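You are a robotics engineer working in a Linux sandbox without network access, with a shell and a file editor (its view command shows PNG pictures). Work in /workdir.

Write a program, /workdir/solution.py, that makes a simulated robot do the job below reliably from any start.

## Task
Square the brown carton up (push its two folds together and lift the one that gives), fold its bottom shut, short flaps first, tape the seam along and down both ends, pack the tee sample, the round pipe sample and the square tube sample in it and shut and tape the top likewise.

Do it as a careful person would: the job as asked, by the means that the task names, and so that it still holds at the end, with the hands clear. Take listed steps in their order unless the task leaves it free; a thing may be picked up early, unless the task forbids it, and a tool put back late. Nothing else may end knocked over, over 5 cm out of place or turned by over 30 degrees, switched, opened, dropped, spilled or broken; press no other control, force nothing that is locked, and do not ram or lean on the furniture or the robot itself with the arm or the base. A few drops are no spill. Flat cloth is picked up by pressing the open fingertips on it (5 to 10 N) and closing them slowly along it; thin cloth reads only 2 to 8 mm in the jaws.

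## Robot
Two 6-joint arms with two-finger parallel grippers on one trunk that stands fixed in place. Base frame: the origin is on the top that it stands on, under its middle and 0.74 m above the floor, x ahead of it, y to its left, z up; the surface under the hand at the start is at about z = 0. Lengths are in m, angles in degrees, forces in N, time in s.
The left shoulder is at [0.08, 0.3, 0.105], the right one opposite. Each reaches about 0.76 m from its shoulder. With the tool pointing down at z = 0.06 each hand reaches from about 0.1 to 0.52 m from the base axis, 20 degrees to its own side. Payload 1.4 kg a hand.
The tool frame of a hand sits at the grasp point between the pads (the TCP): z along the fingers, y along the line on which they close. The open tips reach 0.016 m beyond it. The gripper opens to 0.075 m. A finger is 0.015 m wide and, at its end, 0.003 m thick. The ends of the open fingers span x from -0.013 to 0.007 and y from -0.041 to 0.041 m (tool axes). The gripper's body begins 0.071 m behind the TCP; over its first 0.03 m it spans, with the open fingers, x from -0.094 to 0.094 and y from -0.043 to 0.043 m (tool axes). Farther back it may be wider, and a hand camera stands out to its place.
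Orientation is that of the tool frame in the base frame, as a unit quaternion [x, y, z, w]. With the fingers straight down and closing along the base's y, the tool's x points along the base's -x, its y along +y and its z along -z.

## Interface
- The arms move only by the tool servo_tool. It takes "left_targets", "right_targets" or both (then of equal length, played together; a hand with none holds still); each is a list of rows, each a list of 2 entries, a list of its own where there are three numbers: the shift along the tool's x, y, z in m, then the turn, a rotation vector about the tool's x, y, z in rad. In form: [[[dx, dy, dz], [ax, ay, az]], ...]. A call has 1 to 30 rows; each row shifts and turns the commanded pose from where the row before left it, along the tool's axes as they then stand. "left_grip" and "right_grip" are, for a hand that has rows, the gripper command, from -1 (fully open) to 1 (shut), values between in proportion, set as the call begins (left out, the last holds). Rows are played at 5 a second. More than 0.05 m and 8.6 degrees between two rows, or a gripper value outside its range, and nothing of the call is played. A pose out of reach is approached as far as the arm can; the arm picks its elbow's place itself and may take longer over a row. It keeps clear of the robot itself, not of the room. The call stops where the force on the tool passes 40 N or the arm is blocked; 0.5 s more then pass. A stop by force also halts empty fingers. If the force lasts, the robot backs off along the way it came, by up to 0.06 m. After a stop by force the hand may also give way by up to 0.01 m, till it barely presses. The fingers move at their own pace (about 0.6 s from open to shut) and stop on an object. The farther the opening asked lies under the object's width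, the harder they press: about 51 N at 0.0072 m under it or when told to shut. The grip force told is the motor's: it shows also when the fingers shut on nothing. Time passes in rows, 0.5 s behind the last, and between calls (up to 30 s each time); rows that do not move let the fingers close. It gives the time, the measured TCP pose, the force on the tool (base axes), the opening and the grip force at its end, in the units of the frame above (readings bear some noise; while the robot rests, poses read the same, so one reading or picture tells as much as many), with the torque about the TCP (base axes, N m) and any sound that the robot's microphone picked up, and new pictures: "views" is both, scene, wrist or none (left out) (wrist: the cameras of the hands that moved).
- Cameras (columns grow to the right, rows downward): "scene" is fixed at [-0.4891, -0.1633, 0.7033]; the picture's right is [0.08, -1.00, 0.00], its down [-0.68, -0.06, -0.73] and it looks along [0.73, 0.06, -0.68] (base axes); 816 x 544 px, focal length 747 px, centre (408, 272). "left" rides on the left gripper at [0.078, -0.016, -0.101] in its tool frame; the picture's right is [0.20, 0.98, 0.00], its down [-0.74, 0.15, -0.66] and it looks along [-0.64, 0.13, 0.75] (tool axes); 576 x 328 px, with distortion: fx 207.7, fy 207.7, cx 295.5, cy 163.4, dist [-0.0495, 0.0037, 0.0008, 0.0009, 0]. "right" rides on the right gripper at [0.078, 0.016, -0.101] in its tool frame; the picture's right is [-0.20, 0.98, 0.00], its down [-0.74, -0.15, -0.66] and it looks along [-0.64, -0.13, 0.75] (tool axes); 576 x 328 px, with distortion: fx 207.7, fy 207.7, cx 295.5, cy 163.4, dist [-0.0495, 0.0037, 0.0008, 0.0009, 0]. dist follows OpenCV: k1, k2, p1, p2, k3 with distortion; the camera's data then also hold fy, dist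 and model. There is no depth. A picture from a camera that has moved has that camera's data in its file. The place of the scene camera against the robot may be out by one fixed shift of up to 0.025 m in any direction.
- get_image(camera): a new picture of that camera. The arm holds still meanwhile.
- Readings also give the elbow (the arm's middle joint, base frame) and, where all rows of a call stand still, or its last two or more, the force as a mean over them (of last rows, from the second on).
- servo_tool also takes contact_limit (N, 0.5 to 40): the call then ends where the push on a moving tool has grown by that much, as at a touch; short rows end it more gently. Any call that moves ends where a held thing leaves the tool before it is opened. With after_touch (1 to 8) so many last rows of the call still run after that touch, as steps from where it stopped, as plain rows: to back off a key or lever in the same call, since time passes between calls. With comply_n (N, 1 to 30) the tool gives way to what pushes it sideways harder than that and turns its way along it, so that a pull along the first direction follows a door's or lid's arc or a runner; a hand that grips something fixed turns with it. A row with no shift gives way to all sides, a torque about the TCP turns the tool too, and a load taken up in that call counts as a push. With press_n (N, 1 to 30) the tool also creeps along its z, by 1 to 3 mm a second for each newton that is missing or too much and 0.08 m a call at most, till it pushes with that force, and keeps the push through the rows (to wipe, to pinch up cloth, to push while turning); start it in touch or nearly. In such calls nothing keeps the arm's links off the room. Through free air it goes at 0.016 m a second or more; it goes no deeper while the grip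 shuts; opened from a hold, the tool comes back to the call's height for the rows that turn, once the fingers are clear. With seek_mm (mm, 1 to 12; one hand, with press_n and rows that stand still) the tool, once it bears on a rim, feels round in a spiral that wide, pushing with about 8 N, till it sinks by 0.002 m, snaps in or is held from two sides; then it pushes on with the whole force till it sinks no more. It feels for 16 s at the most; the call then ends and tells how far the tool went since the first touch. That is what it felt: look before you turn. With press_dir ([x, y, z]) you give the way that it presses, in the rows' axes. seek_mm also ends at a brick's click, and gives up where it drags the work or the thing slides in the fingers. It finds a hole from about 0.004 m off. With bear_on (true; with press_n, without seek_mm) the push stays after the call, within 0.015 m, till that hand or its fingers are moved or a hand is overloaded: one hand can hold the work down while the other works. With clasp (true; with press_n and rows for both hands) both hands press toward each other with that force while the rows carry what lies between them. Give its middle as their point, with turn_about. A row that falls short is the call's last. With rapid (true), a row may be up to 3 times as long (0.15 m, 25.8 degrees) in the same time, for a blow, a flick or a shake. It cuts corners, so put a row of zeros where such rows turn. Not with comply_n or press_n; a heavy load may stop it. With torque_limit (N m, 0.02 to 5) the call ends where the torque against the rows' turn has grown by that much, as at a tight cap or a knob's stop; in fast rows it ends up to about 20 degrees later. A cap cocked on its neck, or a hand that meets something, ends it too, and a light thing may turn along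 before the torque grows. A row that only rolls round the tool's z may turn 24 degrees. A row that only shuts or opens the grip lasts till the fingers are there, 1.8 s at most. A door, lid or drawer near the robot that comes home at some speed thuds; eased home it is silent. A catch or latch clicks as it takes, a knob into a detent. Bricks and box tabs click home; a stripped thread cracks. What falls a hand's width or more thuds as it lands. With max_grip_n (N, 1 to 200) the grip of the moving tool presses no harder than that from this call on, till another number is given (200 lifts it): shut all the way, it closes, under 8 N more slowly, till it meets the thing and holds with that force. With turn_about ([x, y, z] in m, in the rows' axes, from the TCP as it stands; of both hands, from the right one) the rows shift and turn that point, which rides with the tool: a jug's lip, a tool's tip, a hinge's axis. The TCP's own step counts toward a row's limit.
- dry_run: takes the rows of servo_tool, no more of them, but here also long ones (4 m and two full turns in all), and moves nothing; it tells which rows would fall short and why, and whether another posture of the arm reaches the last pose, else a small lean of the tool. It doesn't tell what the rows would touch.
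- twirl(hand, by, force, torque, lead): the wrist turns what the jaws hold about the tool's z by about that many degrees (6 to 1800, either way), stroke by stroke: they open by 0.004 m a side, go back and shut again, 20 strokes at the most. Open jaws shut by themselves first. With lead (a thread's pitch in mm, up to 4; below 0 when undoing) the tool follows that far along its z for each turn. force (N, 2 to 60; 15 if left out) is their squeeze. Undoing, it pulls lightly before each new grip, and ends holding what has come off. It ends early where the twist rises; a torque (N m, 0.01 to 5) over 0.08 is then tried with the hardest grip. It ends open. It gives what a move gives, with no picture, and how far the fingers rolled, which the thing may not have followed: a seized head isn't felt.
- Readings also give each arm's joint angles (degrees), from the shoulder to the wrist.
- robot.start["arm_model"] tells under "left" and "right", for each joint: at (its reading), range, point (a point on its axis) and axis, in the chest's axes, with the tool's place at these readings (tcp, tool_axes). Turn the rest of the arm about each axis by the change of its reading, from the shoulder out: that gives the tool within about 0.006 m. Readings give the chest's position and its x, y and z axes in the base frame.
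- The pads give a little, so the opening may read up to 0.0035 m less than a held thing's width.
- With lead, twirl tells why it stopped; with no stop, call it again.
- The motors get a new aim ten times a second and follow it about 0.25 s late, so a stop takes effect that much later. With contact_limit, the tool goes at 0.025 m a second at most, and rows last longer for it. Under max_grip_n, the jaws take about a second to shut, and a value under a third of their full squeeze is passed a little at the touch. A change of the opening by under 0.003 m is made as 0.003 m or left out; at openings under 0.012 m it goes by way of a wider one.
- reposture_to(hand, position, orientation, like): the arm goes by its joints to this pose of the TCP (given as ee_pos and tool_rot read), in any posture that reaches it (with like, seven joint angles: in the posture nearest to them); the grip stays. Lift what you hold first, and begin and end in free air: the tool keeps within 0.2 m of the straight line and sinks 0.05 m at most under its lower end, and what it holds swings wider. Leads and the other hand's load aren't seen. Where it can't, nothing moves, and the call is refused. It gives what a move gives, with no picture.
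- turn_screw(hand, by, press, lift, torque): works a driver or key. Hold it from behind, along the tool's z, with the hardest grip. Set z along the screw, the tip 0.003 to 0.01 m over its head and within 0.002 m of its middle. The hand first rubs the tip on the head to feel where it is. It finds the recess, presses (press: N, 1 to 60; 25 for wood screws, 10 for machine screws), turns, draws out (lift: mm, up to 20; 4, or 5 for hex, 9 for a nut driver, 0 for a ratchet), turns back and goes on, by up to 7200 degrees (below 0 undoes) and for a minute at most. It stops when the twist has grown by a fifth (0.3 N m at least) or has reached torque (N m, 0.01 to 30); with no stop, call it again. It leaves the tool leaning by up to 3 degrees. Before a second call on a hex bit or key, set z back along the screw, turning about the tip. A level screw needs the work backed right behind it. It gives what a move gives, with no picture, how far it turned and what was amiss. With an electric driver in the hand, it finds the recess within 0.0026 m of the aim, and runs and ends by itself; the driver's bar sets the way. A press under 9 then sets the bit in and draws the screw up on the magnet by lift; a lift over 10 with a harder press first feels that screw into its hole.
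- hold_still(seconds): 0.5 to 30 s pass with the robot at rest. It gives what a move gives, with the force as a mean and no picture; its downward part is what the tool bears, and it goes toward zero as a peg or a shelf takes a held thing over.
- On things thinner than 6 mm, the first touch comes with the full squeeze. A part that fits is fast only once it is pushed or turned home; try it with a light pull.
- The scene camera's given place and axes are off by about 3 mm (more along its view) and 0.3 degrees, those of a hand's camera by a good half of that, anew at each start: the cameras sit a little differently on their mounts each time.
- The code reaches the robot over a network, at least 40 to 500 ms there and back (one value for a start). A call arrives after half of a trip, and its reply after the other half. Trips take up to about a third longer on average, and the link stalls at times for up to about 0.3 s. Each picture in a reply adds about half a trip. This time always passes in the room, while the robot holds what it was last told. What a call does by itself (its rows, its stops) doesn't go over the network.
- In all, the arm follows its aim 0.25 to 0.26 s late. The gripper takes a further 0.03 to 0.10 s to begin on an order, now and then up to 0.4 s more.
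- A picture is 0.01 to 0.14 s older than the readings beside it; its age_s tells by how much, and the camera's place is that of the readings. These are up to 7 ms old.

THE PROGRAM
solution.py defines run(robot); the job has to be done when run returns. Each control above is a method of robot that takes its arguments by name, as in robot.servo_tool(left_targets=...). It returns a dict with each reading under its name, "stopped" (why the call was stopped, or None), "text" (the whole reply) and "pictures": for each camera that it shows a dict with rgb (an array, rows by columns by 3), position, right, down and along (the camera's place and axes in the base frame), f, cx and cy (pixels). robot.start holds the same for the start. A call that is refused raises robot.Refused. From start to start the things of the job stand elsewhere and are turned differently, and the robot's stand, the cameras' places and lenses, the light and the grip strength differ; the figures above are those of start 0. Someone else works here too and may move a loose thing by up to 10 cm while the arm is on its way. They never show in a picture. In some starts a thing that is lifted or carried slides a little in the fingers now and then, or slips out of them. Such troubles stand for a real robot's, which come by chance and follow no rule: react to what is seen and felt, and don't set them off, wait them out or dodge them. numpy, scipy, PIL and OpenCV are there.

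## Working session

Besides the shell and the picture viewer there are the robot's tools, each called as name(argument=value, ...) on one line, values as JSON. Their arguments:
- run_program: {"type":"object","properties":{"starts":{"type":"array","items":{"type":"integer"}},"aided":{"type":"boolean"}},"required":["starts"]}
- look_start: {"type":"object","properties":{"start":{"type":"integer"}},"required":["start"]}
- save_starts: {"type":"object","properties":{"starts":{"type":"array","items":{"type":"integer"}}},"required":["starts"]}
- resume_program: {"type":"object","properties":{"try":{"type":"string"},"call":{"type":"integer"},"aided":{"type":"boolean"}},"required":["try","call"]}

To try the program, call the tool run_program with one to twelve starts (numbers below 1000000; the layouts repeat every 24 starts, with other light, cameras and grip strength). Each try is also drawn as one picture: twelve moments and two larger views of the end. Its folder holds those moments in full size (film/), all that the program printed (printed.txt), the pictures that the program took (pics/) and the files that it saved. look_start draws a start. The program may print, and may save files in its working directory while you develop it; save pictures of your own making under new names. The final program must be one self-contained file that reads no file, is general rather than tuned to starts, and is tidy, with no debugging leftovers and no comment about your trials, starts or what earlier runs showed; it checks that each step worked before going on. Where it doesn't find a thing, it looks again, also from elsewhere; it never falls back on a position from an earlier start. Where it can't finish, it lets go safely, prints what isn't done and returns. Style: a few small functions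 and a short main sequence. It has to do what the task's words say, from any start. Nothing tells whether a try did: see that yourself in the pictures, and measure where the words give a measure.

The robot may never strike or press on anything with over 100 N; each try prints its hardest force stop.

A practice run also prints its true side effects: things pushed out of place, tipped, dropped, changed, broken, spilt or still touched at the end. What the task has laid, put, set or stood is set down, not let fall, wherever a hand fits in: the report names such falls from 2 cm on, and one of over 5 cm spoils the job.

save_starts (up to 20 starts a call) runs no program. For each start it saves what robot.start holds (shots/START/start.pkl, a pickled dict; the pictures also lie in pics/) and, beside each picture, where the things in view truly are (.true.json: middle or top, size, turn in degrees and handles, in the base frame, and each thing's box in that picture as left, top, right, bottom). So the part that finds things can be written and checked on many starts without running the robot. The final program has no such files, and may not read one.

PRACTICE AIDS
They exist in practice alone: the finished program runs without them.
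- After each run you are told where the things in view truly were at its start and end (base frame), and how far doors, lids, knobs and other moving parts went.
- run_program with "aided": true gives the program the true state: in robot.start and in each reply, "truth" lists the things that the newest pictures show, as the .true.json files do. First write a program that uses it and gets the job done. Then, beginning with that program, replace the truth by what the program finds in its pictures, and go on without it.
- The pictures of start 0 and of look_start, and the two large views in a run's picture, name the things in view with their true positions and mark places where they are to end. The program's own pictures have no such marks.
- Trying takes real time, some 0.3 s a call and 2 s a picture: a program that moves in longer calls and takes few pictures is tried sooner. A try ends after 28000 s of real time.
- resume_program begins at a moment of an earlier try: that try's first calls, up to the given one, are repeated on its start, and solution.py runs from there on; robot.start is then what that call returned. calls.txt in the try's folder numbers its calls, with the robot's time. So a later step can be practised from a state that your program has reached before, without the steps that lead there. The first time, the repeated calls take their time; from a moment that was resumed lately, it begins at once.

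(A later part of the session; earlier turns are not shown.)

```bash
cd /workdir && cat src/f_handle.py src/j_bench.py src/k_pack.py src/y_main.py
```

```text
# ---------------------------------------------------------------- handling things

REST = {L: V(-75, -35, 95, 60, 0, 0), R: V(-45, -35, 95, 60, 0, 0)}


def withdraw(b, h):
    b.travel(h, fk(h, REST[h]))


def bring(b, goals, gaps=()):
    """Takes the hands to their goals one after the other, the second first out of the way if need be."""
    for i, (h, goal) in enumerate(goals.items()):
        idle = not i and not b.push[OTHER[h]]
        gap = dict(gaps).get(h)
        if idle and b.room(h, ik(h, goal)[0], list(b.solids), tips=.03) < min(.015, b.fit(h, [goal], ['arm'], None)):
            withdraw(b, OTHER[h])
        try:
            b.travel(h, goal, gap)
        except Blocked:
            if not idle:
                raise
            withdraw(b, OTHER[h])
            b.travel(h, goal, gap)


def see(b, *guesses, least=.6):
    """Finds a thing anew and gives the guess that fits. Where the cameras don't show it, they look from elsewhere."""
    thing, views = guesses[0], b.look()
    middle = xf(thing.pose, Z * (.1 if thing.name == 'carton' else .02))
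    for h, slant, roll in ((R, .6, 0), (L, .7, 0), (R, 1, 70), (L, 1, -70), (R, .3, -70), (None, 0, 0)):
        found = find(b, guesses, views, least=least if h else .4)
        if found:
            return found
        if h and not b.push[h] + b.borne[h] and norm(middle - BASE[h]) < .85:
            with suppress(Blocked):
                views += glance(b, h, middle, slant, .3, roll) + b.look('scene')
    raise Trouble(f'the {thing.name} is not to be seen')


def inspect(b, thing):
    """Finds a small thing anew from close by."""
    with suppress(Blocked):
        b.peer(R, xf(thing.pose, Z * .02), unit((thing.pose[:3, 3] - BASE[R]) * (1, 1, 0)) * .5 - Z, .24)
    see(b, thing)


def approach(b, thing, plan, gaps=()):
    """Brings the hands to the poses of plan(), and does so anew if the thing has been moved meanwhile."""
    for _ in range(4):
        before = thing.pose
        bring(b, plan(), gaps)
        in_view = find(b, [thing], b.look(), least=.5)
        if not in_view:
            see(b, thing, least=.5)
        moved, turned = dist(thing.pose, before)
        if moved < .012 and (wrap(turned, 180) ** 2 < 36 or isinstance(thing, Pipe)):
            return None if in_view else bring(b, plan(), gaps)
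    raise Trouble(f'the {thing.name} does not stay put')


def clearance(b, P, skip=()):
    """How far the points of a thing stay from the robot's stand and from other things."""
    return np.min([g.min(-1) for g in off_stand(P, .012).values()] + [outside(P, 0, b.obstacles(skip))], 0)


def backed(M, by=.03):
    """The tool pose from which to go to M."""
    return shift(M, (Z - M[..., :3, 2]) * by)


def unladen(b, **solids):
    """The robot as it would be with empty hands, and with these obstacles changed."""
    other = copy(b)
    other.load, other.solids = dict.fromkeys(BASE, NOTHING), {**b.solids, **solids}
    return other


def grasp_room(b, thing, M, opening, skip=()):
    return b.fit(R, [M, backed(M)], (thing.name, 'arm', *skip), opening)


def best_grasp(b, thing, upright=False, skip=()):
    """How much room the right hand has to take the thing, by which grasp, and how that is varied."""
    def best(grasp):
        def room(*x):
            return grasp_room(b, thing, thing.pose @ grasp.pose(*x), grasp.opening, skip)

        x = choose(room, grasp.usual, grasp.span, .006 if thing is b.gun else .012)
        return min(room(*x), .012) - .0001 * norm(x - grasp.usual) / 5, grasp, x

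    return max(map(best, thing.grasps(upright)), key=lambda choice: choice[0])


def pick(b, thing, upright=False):
    """Takes the thing with the right hand."""
    def plan():
        choice[:] = _, grasp, x = best_grasp(b, thing, upright)
        return {R: backed(thing.pose @ grasp.pose(*x))}

    choice = []
    approach(b, thing, plan, {R: thing.grasps(upright)[0].opening})
    above, (room, grasp, x) = plan()[R], choice
    print('#grasp', thing.name, I(x * V(1000, 1, 1, 1)), round(float(room), 3))
    if room < -.008:
        raise Blocked(f'no room to take the {thing.name}')
    if dist(above, b.goal[R])[1] > 20:
        bring(b, {R: above})
    M = backed(above, -.03)
    b.move(R, lerp(M, above, .6))
    b.settle(R)
    b.move(R, M, .01)
    b.settle(R)
    b.grip(R, 1)
    b.say('grip', R)
    if abs(b.gap(R) + .001 - grasp.width) > .004:
        raise Trouble(f'the {thing.name} was missed')
    if thing.home is None:
        thing.home = thing.x.copy()
    b.held = thing, inv(grasp.pose(*x * (1, 0, 1, 0)))
    b.load[R] = np.c_[xf(b.held[1], thing.balls[:, :3]), thing.balls[:, 3]]
    b.borne[R] = [(Z * thing.weight, b.load[R][:4, :3].mean(0) * .6 + b.held[1][:3, 3] * .4)]
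    del b.solids[thing.name]
    b.move(R, above, .012)


def lower(b, M):
    """Lowers what the right hand holds till it stands, with the hand at about M."""
    b.move(R, shift(M, Z * .02), .02)
    b.settle(R)
    b.move(R, shift(M, Z * .008), .006)
    b.borne[R] = []
    b.move(R, shift(b.touch(R, M), Z * -.001))
    b.say('set', R)


def release(b, wider):
    """Opens the right hand by so much, and notes where the thing from it is."""
    thing, hold = b.held
    pose = b.pose(R) @ hold
    thing.x = V(*pose[:2, 3], yaw_of(pose))
    b.held, b.load[R], b.borne[R] = None, NOTHING, []
    note(b, thing)
    b.grip(R, jaws(min(b.gap(R) + wider, .075)))


def put(b, pose):
    """Sets what the right hand holds down on the bench."""
    M = pose @ inv(b.held[1])
    bring(b, {R: shift(M, Z * .06)})
    lower(b, M)
    release(b, .035)
    b.move(R, backed(b.goal[R]), .015)


def free_spot(b, usual, span, zone=(), need=lambda pose: 1):
    """A pose on the open bench and outside the zone where the right hand can set what it holds, and the room there."""
    def room(x, y, yaw):
        pose = flat(x, y, yaw)
        P, r = xf(pose, thing.balls[:, :3]), thing.balls[:, 3]
        inland = (b.bench[1] - P[..., :4, :] @ b.bench[0].T).min((-1, -2)) - .045
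        return np.minimum(need(pose), np.min([inland, outside(P, r, b.obstacles()) - .01, outside(P, r, zone) + .015,
                                              grasp_room(bare, thing, pose @ inv(hold), .06)], 0))

    (thing, hold), bare = b.held, unladen(b)
    x = choose(room, usual, span, .012)
    print('#spot', thing.name, I(x * MM), round(float(room(*x)), 3))
    return flat(*x), room(*x)


def within(thing, zone):
    return outside(xf(thing.pose, thing.balls[:, :3]), thing.balls[:, 3], zone) < -.012


def set_aside(b, thing, zone):
    """Moves the thing out of the zone, if it lies there."""
    if within(thing, zone):
        pick(b, thing)
        place = b.pose(R) @ b.held[1]
        put(b, free_spot(b, (*place[:2, 3], yaw_of(place)), (.35, .35, 90), zone)[0])
        see(b, thing, least=.5)


# ---------------------------------------------------------------- making room on the bench

FOOT = grid(np.linspace(-.21, .21, 15), (-.096, 0, .096), [.015])     # of the leaflet
HOOK = V(.153, -.052, .053)     # the rim of the gun's roller


def leaflet_room(b, M, P, radii=0):
    """How far the leaflet, at the poses M, stays from these balls."""
    return outside(xf(inv(M), P), radii, b.leaflet.solids(np.zeros(3)))


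def by_edge(h, M, up, pitch, off=0):
    """Jaws on the side edge of the leaflet's face."""
    return M @ Leaflet.parts[0] @ T(V(.2 * SIDE[h], 0, up), pointing(180 * (h == R), pitch)) @ T(Z * -off)


def move_leaflet(b, need, usual, span):
    """Takes the leaflet by an edge and slides it to a pose near the usual one for which need(pose) is above 0."""
    def room(h, x, y, yaw, up, pitch):
        M = flat(x, y, yaw)
        hand = [by_edge(h, place, up, pitch, off) for place in (b.leaflet.pose, M) for off in (0, .04)]
        return np.min([need(M), b.fit(h, hand, ('leaflet', 'arm'), .03) * 5 + .01,
                       outside(xf(M, FOOT), 0, b.obstacles(['leaflet'])) * 5], 0)

    def plan():
        choices = [(h, choose(lambda *x: room(h, *x), (*usual, .13, 15), (*span, .1, 13), .02)) for h in BASE]
        choice[:] = h, x = max(choices, key=lambda c: min(room(c[0], *c[1]), .015) - .03 * norm(c[1][:2] - usual[:2]))
        print('#leaflet', h, I(x * V(1000, 1000, 1, 1000, 1)), round(float(room(h, *x)), 3))
        return {h: by_edge(h, b.leaflet.pose, *x[3:], .04)}

    choice = []
    approach(b, b.leaflet, plan, {L: .03, R: .03})
    (h, x), start = choice, b.leaflet.pose
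    b.move(h, by_edge(h, start, *x[3:], .035))
    b.settle(h)
    b.move(h, by_edge(h, start, *x[3:]), .01)
    b.settle(h)
    b.grip(h, 1)
    b.say('edge', h)
    if b.leaflet.home is None:
        b.leaflet.home = b.leaflet.x.copy()
    b.follow({h: [by_edge(h, M, *x[3:]) for M in line(start, flat(*x[:3]), .01, 1.5)]})
    b.say('slid', h)
    b.relax(h)
    b.leaflet.x = x[:3]
    note(b, b.leaflet)
    b.grip(h, jaws(.03))
    b.move(h, by_edge(h, b.leaflet.pose, *x[3:], .04), .01)
    see(b, b.leaflet, least=.45)


def rake(b, thing):
    """Draws a far sample nearer with the nose of the gun that the right hand holds."""
    def hook(turn, lean, drawn, z):
        head = deg(np.arctan2(*(p - BASE[R])[1::-1]))
        u = rz(head + turn)[..., 0]
        behind = abs(u @ thing.pose[:3, :3]) @ thing.half + .022 - drawn
        axes = rz(head) @ ry(90 - lean) @ rx(180) @ rz(9)
        return T(p + u * behind[..., None] + Z * z, axes) @ T(-HOOK) @ inv(b.held[1])

    def room(turn, first, last, drawn):
        poses = [hook(turn, *at, z) for at in ((first, 0), (last, drawn)) for z in (.005, .07)]
        lane = p + Z * .01 + V(1, .7, .4)[:, None] * (poses[2] - poses[0])[..., None, :3, 3]
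        return np.minimum(b.fit(R, poses, (thing.name, 'arm')), outside(lane, .02, b.obstacles([thing.name])))

    p = thing.pose[:3, 3]
    turn, first, last, drawn = x = choose(room, (0, 18, 10, np.clip(distance(thing) - .5, .11, .17)), (35, 22, 25, .05), .015)
    print('#rake', thing.name, I(x * V(1, 1, 1, 1000)), round(float(room(*x)), 3))
    if room(*x) < -.01:
        return
    bring(b, {R: hook(turn, first, 0, .08)})
    b.say('hover', R)
    b.move(R, hook(turn, first, 0, .04), .006)
    z = (b.touch(R, hook(turn, first, 0, 0), .025) - hook(turn, first, 0, 0))[2, 3]
    b.say(f'hook {z:.3f}', R)
    if z < .022:
        b.move(R, hook(turn, first, 0, z + .004))
        b.move(R, hook(turn, last, drawn, z + .004), .006)
        b.say('raked', R)
        thing.x[:2] -= (drawn - .02) * unit((hook(turn, 0, 0, 0) - hook(turn, 0, .1, 0))[:2, 3])
        note(b, thing)
    b.nudge(R, Z * .06, .006)


def draw_near(b, zone=()):
    """Rakes the samples till the right hand reaches them all."""
    for _ in range(4):
        far = out_of_reach(b)
        if not far:
            return
        pick(b, b.gun)
        check_hold(b)
        for thing in far:
            rake(b, thing)
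        put(b, free_spot(b, b.gun.x, (.35, .35, 90), zone)[0])
        for thing in far:
            inspect(b, thing)


def foreseen(b):
    """The robot as it will be when the carton stands open for packing."""
    carton = b.carton if b.carton.height == UPRIGHT else b.carton.but(FOLDING, 90, np.zeros(4), height=UPRIGHT, lower=SHUT)
    return unladen(b, carton=carton.solids(carton.x))


def bring_closer(b, thing, zone=()):
    """Sets a sample down outside the zone, if possible where it can be taken straight from above."""
    others = [other for other in (b.gun, *b.samples.values()) if other is not thing]
    if best_grasp(b, thing)[0] < 0:
        _, grasp, x = best_grasp(b, thing, skip=[other.name for other in others])
        P, radii, _, _ = b.balls(R, ik(R, thing.pose @ grasp.pose(*x))[0], grasp.opening)
        for other in others:
            set_aside(b, other, [*zone, *[box(T(p), [-r - .015] * 3, [r + .015] * 3) for p, r in zip(P, radii)]])
    pick(b, thing)
    usual, later = (.5, -.35, yaw_of(b.pose(R) @ b.held[1])), foreseen(b)
    for again in ([g.pose(*g.usual) for g in thing.grasps(True)], [inv(b.held[1])]):
        spot, room = free_spot(b, usual, (.25, .35, 90), zone, lambda pose: np.max(
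            [grasp_room(later, thing, pose @ M, .06) for M in again], 0) - .006)
        if room > 0:
            break
    put(b, spot)
    see(b, thing, least=.5)


def work_zone(b):
    """The part of the bench that the carton is going to pass over, with room for the right hand at its end."""
    def area(M, x0, x1, y0, y1):
        return box(M, (x0, y0, -1), (x1, y1, 1))

    flats = [lerp(b.carton.pose, OPENING, t) for t in (.2, .6, 1)]
    tubes = [lerp(OPENING, TIPPING, t) for t in (.5, 1)] + [FOLDING, TAPING]
    return ([area(M, -.12, .265, -.13, .13) for M in flats] + [area(OPENING, .2, .32, -.1, .06)]
            + [area(M, -.12, .12, -.13, .13) for M in tubes] + [area(M, 0, .2, -.07, .07) for M in tubes])


def distance(thing):
    return norm(thing.x[:2] - BASE[R][:2])


def out_of_reach(b):
    """The samples that lie too far off for the right hand, the nearest first."""
    return [thing for thing in sorted(b.samples.values(), key=distance)
            if distance(thing) > .53 and best_grasp(unladen(b), thing, skip=(Gun.name, *b.samples))[0] < .007]


def arm_room(b):
    """Balls that fill the arms where they come near the leaflet: at the carton, and out at the samples."""
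    hands = [(L, anchor(OPENING)), (L, on_top(b.carton.but(TAPING, height=UPRIGHT), -.035, .06, 0, -42, 45))]
    lanes = []
    for thing in b.samples.values():
        room, grasp, x = best_grasp(b, thing, skip=list(b.solids))
        if room < .007:
            lanes.append((np.linspace(BASE[R], V(*thing.x[:2], .06), 12), [.06] * 12))
        elif distance(thing) > .45:
            hands.append((R, thing.pose @ grasp.pose(*x)))
    return [np.concatenate(part) for part in zip(*[b.balls(h, ik(h, M)[0], 0)[:2] for h, M in hands], *lanes)]


def make_room(b):
    """Gets the leaflet and the small things out of the carton's way, and the samples within reach."""
    def need(M):
        return np.minimum(leaflet_room(b, M, *arms), outside(xf(M, FOOT), 0, zone) + .006)

    arms, zone = arm_room(b), work_zone(b)
    for least in (-.007, -.015):
        if need(b.leaflet.pose) < least:
            move_leaflet(b, need, b.leaflet.x, (.3, .3, 35))
    b.mark('leaflet')
    draw_near(b, zone)
    set_aside(b, b.gun, zone)
    zone.append(solid(T(), [-Y], [.12]))
    for thing in sorted(b.samples.values(), key=distance):
        if within(thing, zone[:-1]) or best_grasp(foreseen(b), thing, skip=(Gun.name, *b.samples))[0] < .002:
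            bring_closer(b, thing, zone)


def astray(thing):
    return thing.home is not None and (V(*dist(thing.pose, flat(*thing.home))) > (.035, 20)).any()


def tidy(b):
    """Puts back what was moved, first sliding the carton from the leaflet's place, and takes the hands away."""
    def room(x, y, yaw):
        C = flat(x, y, yaw)
        P = xf(C, grid(np.linspace(-.114, .114, 5), (-.08, .08), (0, .1)))
        pins = [pin_room(b, h, [C @ T(Z * .07)], usual, ('carton', 'arm', 'leaflet')) for h, usual in PINS.items()]
        return np.min([leaflet_room(b, flat(*b.leaflet.home), P) + .015, clearance(b, P, ('carton', 'leaflet'))] + pins, 0)

    for _ in range(3):
        if astray(see(b, b.gun)):
            pick(b, b.gun)
            put(b, free_spot(b, b.gun.home, (.02, .02, 12))[0])
        if astray(b.leaflet):
            slide(b, flat(*choose(room, b.carton.x[:3], (.15, .15, 35), .015)))
            corners = marks(b.carton.shapes, b.carton.poses(b.carton.x))
            move_leaflet(b, lambda M: leaflet_room(b, M, corners) + .01, b.leaflet.home, (.02, .02, 14))
    for h in BASE:
        withdraw(b, h)
    if astray(b.gun) or astray(b.leaflet):
        raise Trouble('not everything is back in its place')


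# ---------------------------------------------------------------- packing

BERTHS = {Tee: (.047, 10), Pipe: (-.047, 0), Tube: (.005, 0)}     # across the carton, and how the hand leans there


def fetch(b, thing):
    """Takes a sample straight from above. One that lies too far off for that is first set down nearer."""
    for _ in range(3):
        see(b, thing, least=.5)
        if best_grasp(b, thing, True)[0] > .002:
            return pick(b, thing, True)
        if best_grasp(b, thing, skip=(Gun.name, *b.samples))[0] < -.002:
            draw_near(b)
        bring_closer(b, thing)
    raise Trouble(f'the {thing.name} cannot be taken from above')


def pack(b, kind):
    """Sets a sample down in the middle of the carton's length, where the short flaps will pass over it."""
    def inside(y, z, lean):
        return b.carton.pose @ T((0, y, z), rx(lean) @ pointing(0, 90))

    thing, (y, lean) = b.samples[kind.name], BERTHS[kind]
    withdraw(b, L)
    fetch(b, thing)
    approach(b, b.carton, lambda: {R: inside(.005, .24, 19)})
    b.settle(R)
    M = inside(y, .007, lean) @ T(-b.held[1][:3, 3] * (0, 1, 1))
    way = [inside(.005, .24, 19), inside(.005, .17, 8), inside(0, .125, 0), shift(M, Z * .045)]
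    for pose in way:
        b.move(R, pose, .015)
        b.settle(R)
        b.say('in', R)
    lower(b, M)
    if dist(b.pose(R), M)[0] > .016:
        raise Trouble(f'the {thing.name} does not go down into the carton')
    release(b, .009)
    del b.samples[thing.name], b.solids[thing.name]
    for pose in way[::-1]:
        b.move(R, pose, .015)


# ---------------------------------------------------------------- the job

STEPS = (('finding the things', survey), ('making room', make_room), ('squaring the carton up', square_up),
         ('turning it bottom up', turn_bottom_up), ('folding its bottom', shut), ('taping its bottom', tape),
         ('turning it upright', turn_upright), ('packing the tee', lambda b: pack(b, Tee)),
         ('packing the pipe', lambda b: pack(b, Pipe)), ('packing the tube', lambda b: pack(b, Tube)),
         ('folding its top', shut), ('taping its top', tape), ('putting things back', tidy))


def let_go(b):
    """Takes the force off, backs the hands away and sets down what the right one holds."""
    b.relax(L, R)
    if b.held and b.gap(R) < .002:
        release(b, .03)
    for h in BASE:
        with suppress(Trouble):
            b.goal[h] = b.pose(h)
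            if not (h == R and b.held) and b.now[h + '_gripper_force'] > 10 and b.gap(h) > .0005:
                b.grip(h, jaws(min(b.gap(h) + .02, .075)))
            b.move(h, backed(b.goal[h], .025), .01)
    with suppress(Trouble):
        withdraw(b, L)
    with suppress(Trouble):
        if b.held:
            put(b, free_spot(b, b.held[0].x, (.1, .1, 45))[0])
        withdraw(b, R)


def attempt(b, step):
    """Does a step, up to three times over; gives the last trouble if it never worked."""
    for again in range(3):
        try:
            if again and step is not survey:
                b.carton = see(b, b.carton)
            return step(b)
        except Trouble as why:
            trouble = why
            b.oops(why)
            let_go(b)
    return trouble


def job(b):
    for i, (name, step) in enumerate(STEPS):
        if i < b.done: continue
        trouble = attempt(b, step)
        if trouble:
            print(f'Not done: {", ".join(name for name, _ in STEPS[i:])} ({trouble}).')
            return
        b.done = i + 1; b.mark(f's{i}')
        if i == b.last: return
    print('The carton is packed and taped.')
```

```bash
cd /workdir && cat src/g_square.py src/h_flaps.py
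```

```text
# ---------------------------------------------------------------- squaring the carton up and turning it over

# Where both arms can work on the carton: to open it, to tip it up, to fold its flaps and to tape it.
OPENING, TIPPING = flat(.255, -.18, -56), flat(.312, -.255, -97)
FOLDING, TAPING = flat(.31, -.2, -50), flat(.325, -.21, -53)


def fold(angle):
    """The fold that rises, in the frame of the lying carton."""
    return V(LONG, 0, WALL) + ry(-angle)[..., 0] * 2 * SHORT


def upright_tip(C, p, tilt, out=28, at=END):
    """Shut fingers with their flat toward -x, the hand leaning toward +x by tilt and toward -y by out."""
    return C @ T(p, ry(tilt) @ rx(out) @ pointing(0, 90, -90)) @ T(-at)


def anchor(C, z=0):
    return tip(C, (-.117, 0, z), -18, 52, -90)


PAW = V(.002, .0375, .016)      # the end of one of the open fingers


def astride(C, angle, up=0, off=0):
    """Open fingers astride the rising fold, one on the roof and one behind the wall."""
    behind = max(0, WALL / np.sin(rad(angle)) - .014 / np.tan(rad(angle))) + off
    return upright_tip(C, fold(angle) + V(behind - .0728, 0, WALL + .001 + up), 14, 18, PAW)


def finger(C, x, y, head, pitch, z=.012):
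    return tip(C, V(x, y, z), head, pitch, -90)


def drag(b, goal):
    """Slides the flat carton to the goal under a fingertip of each hand."""
    def room(h, *x):
        return b.fit(h, [finger(C, *x, z) for C in (b.carton.pose, goal) for z in (.01, .05)], ('carton', 'arm'))

    def plan():
        for h, usual in ((L, (-.06, .02, 0, 75)), (R, (.1, .03, 0, 98))):
            spots[h] = choose(lambda *x: room(h, *x), usual, (.04, .06, 40, 23), .02)
        return {h: finger(b.carton.pose, *spots[h], .05) for h in BASE}

    spots = {}
    approach(b, b.carton, plan, {L: 0, R: 0})
    C = b.carton.pose
    for h in BASE:
        b.goal[h] = b.touch(h, finger(C, *spots[h]))
        b.press(h, -4 * Z)
    paths = {h: [M @ inv(C) @ b.goal[h] for M in line(C, goal, .012, 3)] for h in BASE}
    b.push = {h: [(unit((paths[h][-1] - b.goal[h])[:3, 3]) * 2 - 4 * Z, END)] for h in BASE}
    b.follow(paths, .006, 3)
    b.relax(L, R)
    b.moves({h: shift(b.pose(h), Z * .04) for h in BASE})
    b.carton = see(b, b.carton.but(goal))


def push_folds(b, height):
    """Pushes the two folds of the flat carton together and lifts the right one, which gives."""
    approach(b, b.carton, lambda: {L: anchor(b.carton.pose @ T(-X * .008), .04),
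                                   R: upright_tip(b.carton.pose, (.28, 0, .03), 28)}, {L: 0, R: 0})
    C = b.carton.pose
    u = C[:3, 0]
    b.move(L, anchor(C, .02))
    b.settle(L)
    b.goal[L] = b.touch(L, anchor(C, .004))
    b.press(L, -14 * Z)
    z = xf(b.touch(R, upright_tip(C, (.28, 0, 0), 28)), END)[2] + height
    b.move(R, upright_tip(C, (.28, 0, z + .006), 28))
    b.move(R, upright_tip(C, (.27, 0, z), 28))
    b.settle(R)
    b.move(R, upright_tip(C, (.25, 0, z), 28), .005)
    for angle, force in ((2, 5), (2, 10), (2, 16), (2, 22), (2, 28), (5, 28), (8, 28), (11, 26), (15, 24), (20, 20),
                         (28, 16), (38, 12), (50, 9), (62, 7), (76, 5), (90, 4)):
        b.push = {L: [(u * force * .8 - Z * max(14, force * .7), END)],
                  R: [(C[:3, :3] @ unit(V(-LONG, 0, WALL) - fold(angle)) * force, END)]}
        p = fold(angle) - fold(2) + V(.25 + .01 * min(1, (angle - 2) / 30), 0, z)
        b.play({R: line(b.goal[R], upright_tip(C, p, np.clip(32 - .6 * angle, -3, 28)), .006), L: [b.goal[L]] * 2})
    b.hold(20)
    b.relax(R)
    b.play({R: [upright_tip(C, fold(a) + V(.0003 * (90 - a), 0, 0), -3) for a in range(86, 14, -4)]})
    b.nudge(R, u * .02 + Z * .03)
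    b.relax(L)
    b.nudge(L, Z * .03 - u * .01)
    b.carton = see(b, *[b.carton.but(angle=a) for a in (40, 25, 55, 2)])


def lean_over(b):
    """Leans the half open carton over to the other side and holds it there, so that it springs back to square."""
    approach(b, b.carton, lambda: {L: anchor(b.carton.pose @ T(-X * .008), .03),
                                   R: astride(b.carton.pose, b.carton.x[3], .035, .015)}, {L: 0, R: .075})
    C, now = b.carton.pose, b.carton.x[3]
    u = C[:3, 0]

    def lean(steps):
        for a, along, down in steps:
            if a > now:
                b.push[R] = [(-u * along, PAW * (1, -1, 1)), (-Z * down, PAW)]
                b.move(R, astride(C, a, .003 * (not down)), .008)

    b.goal[L] = b.touch(L, anchor(C, .004))
    b.press(L, u * 3 - Z * 6)
    b.move(R, astride(C, now, .004, .012), .008)
    b.settle(R)
    lean([(now + 5, 2, 0), (55, 3, 0), (70, 3, 0), (82, 3, 2), (89, 3, 9), (93, 2, 19)])
    b.relax(L)
    b.nudge(L, (Z - u) * .02)
    note(b, b.carton.but(angle=93))
    withdraw(b, L)
    lean([(102, 0, 16), (115, 0, 9), (130, 0, 5), (138, 0, 4)])
    b.hold(30)
    b.hold(25)
    b.relax(R)
    b.play({R: [astride(C, a, .005) for a in range(134, 76, -4)]})
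    b.nudge(R, u * .012 + Z * .008)
    b.nudge(R, u * .085)
    b.carton = see(b, *[b.carton.but(angle=a) for a in (90, 75, 55)])


def square_up(b):
    for height in (.009, .008, .011, .007, .009):
        for _ in range(3):
            if b.carton.x[3] < 12 and (V(*dist(b.carton.pose, OPENING)) > (.015, 5)).any():
                drag(b, OPENING)
        if b.carton.x[3] < 12:
            push_folds(b, height)
    for _ in range(3):
        if 12 < b.carton.x[3] < 85:
            lean_over(b)
    if not 83 < b.carton.x[3] < 100:
        raise Trouble('the carton is not square')


SIDE = {L: -1, R: 1}
PINS = {L: (0, 20, 0), R: (135, 25, 0)}     # how the fingers usually point at the end walls


def pin(h, F, off, *angles):
    """A fingertip on an end wall; F lies midway between the two walls."""
    return tip(F, X * SIDE[h] * (LONG + WALL + .001 + off), *angles)


def pin_room(b, h, way, angles, skip):
    """How well a hand that points so fits on the end wall all along the way, with only its tip touching."""
    poses = [pin(h, way[0], .025, *angles)] + [pin(h, F, 0, *angles) for F in way]
    return np.minimum(b.fit(h, poses, skip, force=way[0][..., :3, 0] * -6 * SIDE[h]),
                      skim(h, pointing(*angles), X * SIDE[h]) / 800)


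def clasp(b, course, force):
    """Holds the carton between a fingertip on each end wall, and takes their middle through the frames of course()."""
    def plan():
        way = course()
        for h, usual in PINS.items():
            angles[h] = choose(lambda *x: pin_room(b, h, way, x, ('carton', 'arm')), usual, (45, 40, 180), .02)
        print('#pins', {h: (I(a), round(float(pin_room(b, h, way, a, ('carton', 'arm'))), 3)) for h, a in angles.items()})
        return {h: pin(h, way[0], .025, *angles[h]) for h in BASE}

    angles = {}
    approach(b, b.carton, plan, {L: 0, R: 0})
    way = course()
    b.moves({h: pin(h, way[0], .015, *angles[h]) for h in BASE})
    b.settle(L, R)
    b.moves({h: pin(h, way[0], 0, *angles[h]) for h in BASE}, .008)
    for F, G in zip([way[0]] + way, way):
        b.push = {h: [(-SIDE[h] * G[:3, 0] * force, END)] for h in BASE}
        b.play({h: [pin(h, M, 0, *angles[h]) for M in line(F, G, .008, 2) + [G] * 2] for h in BASE})
        b.say('pin', L, R)
        if norm(xf(b.pose(L), END) - xf(b.pose(R), END)) < 2 * LONG - .02:
            break
    b.relax(L, R)
    b.hold(2)
    b.moves({h: pin(h, G, .025, *angles[h]) for h in BASE}, .008)


def slide(b, goal, within=(.012, 4)):
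    """Slides the open carton to the goal. The fingers press a little aslant, so that it stays square."""
    def course():
        c = b.carton
        F = T(Z * max(c.height - .02, .07), rz((c.x[3] - 90) / 3)) if c.height else T(ry(-c.x[3])[:, 0] * .05, ry(-3))
        return [M @ F for M in (c.pose, lerp(c.pose, aim, .5), aim)]

    aim = goal
    for _ in range(3):
        if (V(*dist(b.carton.pose, goal)) > within).any():
            clasp(b, course, 3.5)
            b.carton = see(b, b.carton.but(goal))
            if (V(*dist(b.carton.pose, aim)) < (.025, 10)).all():
                aim = lerp(goal, aim @ inv(b.carton.pose) @ goal, .7)


def nip(C, angle, slant, x, off=0):
    """Jaws on the near edge of the lying carton's roof, coming in aslant from the left."""
    return C @ T(fold(angle) + V(x - LONG, -.107 - off, WALL / 2), rz(-slant) @ frame(Y, -X)) @ T(Z * -off)


def tipped(C, angle):
    """The lying carton's frame when it has been tipped away from the robot and still touches the bench."""
    return C @ T(Z * (.126 * np.sin(rad(angle)) + .079 * np.cos(rad(angle))), rx(-angle)) @ T(Z * -.079)


def nip_room(b, C, slant, x, skip):
    poses = [nip(C, 90, slant, x, .028)] + [nip(tipped(C, a), 90, slant, x) for a in (0, 30)]
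    corner = xf(inv(nip(T(), 90, slant, x)), (-.112, -.1215, .156))[..., 0]
    return np.minimum(b.fit(L, poses, skip, .04), corner - .001)


def stand_up(b, goal):
    """Takes the lying carton by its near flap and stands it at the goal, bottom up."""
    def plan():
        grasp[:] = choose(lambda *x: nip_room(b, b.carton.pose, *x, ('carton', 'arm')), (58, -.04), (20, .06), .02)
        return {L: nip(b.carton.pose, b.carton.x[3], *grasp, .03)}

    grasp = np.zeros(2)
    withdraw(b, R)
    approach(b, b.carton, plan, {L: .04})
    c = b.carton
    b.move(L, plan()[L])
    b.settle(L)
    b.move(L, nip(c.pose, c.x[3], *grasp), .01)
    b.settle(L)
    b.grip(L, 1)
    b.say('nip', L)
    b.press(L, Z * -2.5)
    b.follow({L: [nip(c.pose, a, *grasp) for a in np.arange(c.x[3], 108, 2)]}, .01, 2)
    b.say('lean', L)
    b.relax(L)
    b.play({L: [nip(c.pose, a, *grasp) for a in range(106, 90, -2)]})
    b.say('back', L)
    b.push[L] = [(Z * 1.2, Z * .09)]
    way = [shift(tipped(lerp(c.pose, goal, (a / 90) ** 2), a), Z * min(a / 1500, .01)) for a in range(2, 91, 2)]
    b.play({L: [nip(C, 92, *grasp) for C in way]})
    b.settle(L)
    b.say('over', L)
    b.relax(L)
    b.nudge(L, Z * -.012, .003)
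    b.say('down', L)
    b.grip(L, jaws(.03))
    b.move(L, nip(tipped(goal, 90), 92, *grasp, .03), .01)
    b.carton = see(b, c.but(goal, 88, height=BOTTOM_UP), c, c.but(goal))


def turn_bottom_up(b):
    for _ in range(3):
        if b.carton.height == LYING:
            slide(b, TIPPING)
            stand_up(b, FOLDING)
    if b.carton.height != BOTTOM_UP:
        raise Trouble('the carton does not stand')


def turn_upright(b):
    """Lifts the carton by two points off its middle, so that it swings round, and sets it down on its taped bottom."""
    def course():
        if b.carton.height == LYING:
            first, *way = (-.033, .07), (0, .128), (0, .128), (0, .1), (.009, .083)
        else:
            first, *way = (-.037, .098), (0, .162), (0, .162), (-.035, .15), (.05, .124), (.037, .078)
        return [b.carton.pose @ T((0, *first))] + [goal @ T((0, *p)) for p in way]

    goal = FOLDING @ flat(-.012, .01, -8)
    for _ in range(4):
        if b.carton.height != UPRIGHT:
            clasp(b, course, 7)
            c = b.carton.but(goal)
            turned = [c.but(angle=90, upper=np.zeros(4), lower=SHUT, height=h) for h in (UPRIGHT, LYING)]
            b.carton = see(b, *turned, c)
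    if b.carton.height != UPRIGHT:
        raise Trouble('the carton is not upright')


# ---------------------------------------------------------------- folding the flaps

RIGHT, FAR, LEFT, NEAR = range(4)


def spot(c, i, angle, reach=.057, along=0):
    """A frame on the outside of upper flap i (or of its wall): x out of the card, z away from the hinge."""
    return c.poses(c.x)[i] @ T(V(WALL / 2, 0, HINGE[i]), ry(-angle)) @ T((WALL / 2, along, reach))


def poke(c, F, off, angles, at=END):
    """The tool pose that has this point of the fingers over the spot F."""
    return T(xf(F, X * off), c.pose[:3, :3] @ pointing(*angles)) @ T(-at)


def finger_way(b, h, i, end, along, usual, span, gap=0, other=None):
    """Gives the pose of a finger on flap i for any angle, such that the hand clears the flaps on either side."""
    c, start = b.carton, b.carton.x[4 + i]
    beside = [part for k, part in enumerate(c.solids(c.x)) if (k - i) % 2 and k % 4 != LEFT]

    def pose(angle, off, x):
        return poke(c, spot(c, i, angle, .057 + 2 * off * (gap > 0), along), off, x, END + Y * gap / 2)

    def room(*x):
        poses = [pose(start, .02, x)] + [pose(a, 0, x) for a in np.linspace(start, end, 4)]
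        gaps = [b.apart(h, ik(h, M)[0], [other], 0) + .015 for M in poses[2:] if other is not None]
        return np.min(gaps + [b.fit(h, poses, ('carton', 'arm'), gap, beside),
                              skim(h, poses[0][..., :3, :3], spot(c, i, end)[:3, 0]) / 800 + .02], 0)

    best = choose(room, usual, span, .015)
    print('#way', h, I(best), round(float(room(*best)), 3))
    return lambda angle, off=0: pose(angle, off, best)


STANCE = {LEFT: ((0, 12, 0), (2, 25, 2), .06), RIGHT: ((135, 25, 0), (45, 40, 150), 0),
          NEAR: ((90, 42, 0), (45, 40, 150), 0)}      # of a hand that backs up a wall: angles, their span, opening


def backstop(b, h, i, along, others):
    """Gives the pose of the fingertips by wall i, clear of the other hand at these poses."""
    c, (usual, span, gap) = b.carton, STANCE[i]
    F = spot(c, i, 0, -.016, along)

    def room(*x):
        poses = [poke(c, F, off, x) for off in (0, .02)]
        return np.min([b.fit(h, poses, ('carton', 'arm'), gap, force=-7 * F[:3, 0]),
                       b.apart(h, ik(h, poses[0])[0], others, 0), skim(h, poses[0][..., :3, :3], F[:3, 0]) / 800], 0)

    best = choose(room, usual, span, .015)
    print('#stop', h, I(best), round(float(room(*best)), 3))
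    return lambda off: poke(c, F, off, best)


def sprung(angle):
    """Where a flap comes to rest that has been held at this angle."""
    return .78 * angle - 25


def bend(b, h, i, way, end, force, answer, firm, gap=0):
    """Folds flap i under a finger and holds it till the crease has set. The other hand meets the force with answer."""
    c, other, start = b.carton, OTHER[h], b.carton.x[4 + i]
    b.move(h, way(start, .004), .008)
    b.settle(h)
    angles = np.linspace(start, end, int((end - start) / 14) + 2)
    for a, z in zip(angles, angles[1:]):
        F = -spot(c, i, min(z, 120))[:3, 0] * force * min(1, .45 + (z - start) / 55)
        b.push = {h: [(F, END + Y * gap / 2)], other: [(answer(F), END)]}
        b.follow({h: [way(k) for k in np.linspace(a, z, 4)[1:]], **({other: [b.goal[other]]} if firm else {})}, .006, 2)
    for _ in range(2):
        b.hold(28)
    b.say('held', h, other)
    b.relax(*((L, R) if firm else (h,)))
    free = sprung(end) - 10
    b.play({h: [way(a) for a in np.arange(end, free, -4)] + [way(free, .015)], other: [b.goal[other]]})


def check_flap(b, i, end):
    """Looks whether flap i has stayed folded. Where a long one has not, the short ones have been in its way."""
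    angles = (sprung(end), 25, 3) if i in (FAR, NEAR) else (sprung(end), 3)
    b.carton = see(b, *[b.carton.but(upper=np.where(np.arange(4) == i, a, b.carton.x[4:])) for a in angles])
    if i in (FAR, NEAR) and b.carton.x[4 + i] < 30:
        b.carton.x[[4 + LEFT, 4 + RIGHT]] = 75


def fold_against(b, h, i, wall, end, force, along, usual, span, gap=0):
    """Folds flap i with one hand while a fingertip of the other backs the carton up at this wall."""
    other, start = OTHER[h], b.carton.x[4 + i]

    def plan():
        way = finger_way(b, h, i, end, along, usual, span, gap)
        stop = backstop(b, other, wall, -along, [way(a) for a in np.linspace(start, end, 4)])
        ways[:] = way, stop
        return {other: stop(.02), h: way(start, .02)}

    ways = []
    approach(b, b.carton, plan, {h: gap, other: STANCE[wall][2]})
    bring(b, plan())
    b.settle(L, R)
    (way, stop), out = ways, spot(b.carton, wall, 0)[:3, 0]
    b.move(other, stop(.001), .008)
    bend(b, h, i, way, end, force, lambda F: -out * .8 * max(0, F @ out), True, gap)
    b.move(other, stop(.02), .01)
    check_flap(b, i, end)


def on_top(c, x, y, z, head=0, pitch=48):
    """Fingers on the shut flaps."""
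    return tip(c.pose, V(x, y, c.height + HINGE[FAR] + WALL / 2 + .003 + z), head, pitch, 0)


def fold_held(b, i, end, force, hold, usual, span):
    """The right hand folds flap i while the left one holds the carton down at this point of its top."""
    def plan():
        ways[:] = [finger_way(b, R, i, end, .012 * (i == NEAR), usual, span, other=on_top(b.carton, *hold, 0))]
        return {L: on_top(b.carton, *hold, .065), R: ways[0](b.carton.x[4 + i], .02)}

    ways = []
    approach(b, b.carton, plan, {L: 0, R: 0})
    bring(b, plan())
    b.settle(L, R)
    c = b.carton
    b.move(R, ways[0](c.x[4 + i]), .008)
    for z, push in ((.035, 0), (.02, 4), (.008, 8), (0, 13), (0, 17)):
        b.push[L] = [(-Z * push, END)]
        b.move(L, on_top(c, *hold, z), .005)
    b.say('down', L)
    bend(b, R, i, ways[0], end, force, lambda F: F * (-.6, -.6, 0) - 17 * Z, False)
    b.relax(L)
    b.move(L, on_top(c, *hold, .065), .006)
    check_flap(b, i, end)


def shut(b):
    """Folds the upper flaps in. The short ones go first, and well past flat, since they spring back."""
    for _ in range(14):
        flaps = b.carton.x[4:]
        if flaps[RIGHT] > 35:
            slide(b, FOLDING, (.025, 7))
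        if flaps[RIGHT] < 35:
            fold_against(b, R, RIGHT, LEFT, 120, 7, 0, (20, 70, 0), (50, 15, 180))
        elif flaps[LEFT] < 35:
            fold_against(b, L, LEFT, RIGHT, 110, 6.5, 0, (0, 62, 0), (20, 15, 20))
        elif flaps[LEFT] < 85:
            fold_against(b, R, LEFT, LEFT, 152, 7, 0, (107, 76, 90), (60, 25, 180))
        elif flaps[RIGHT] < 85:
            fold_held(b, RIGHT, 155, 7, (-.098, 0), (20, 70, 0), (50, 15, 180))
        elif flaps[FAR] < 38:
            fold_against(b, L, FAR, NEAR, 92, 10, .03, (0, 40, 0), (10, 22, 10), .04)
        elif flaps[NEAR] < 38:
            fold_held(b, NEAR, 92, 10, (-.04, .033), (75, 38, 0), (40, 30, 150))
        else:
            return
    raise Trouble('the flaps do not stay folded')
```

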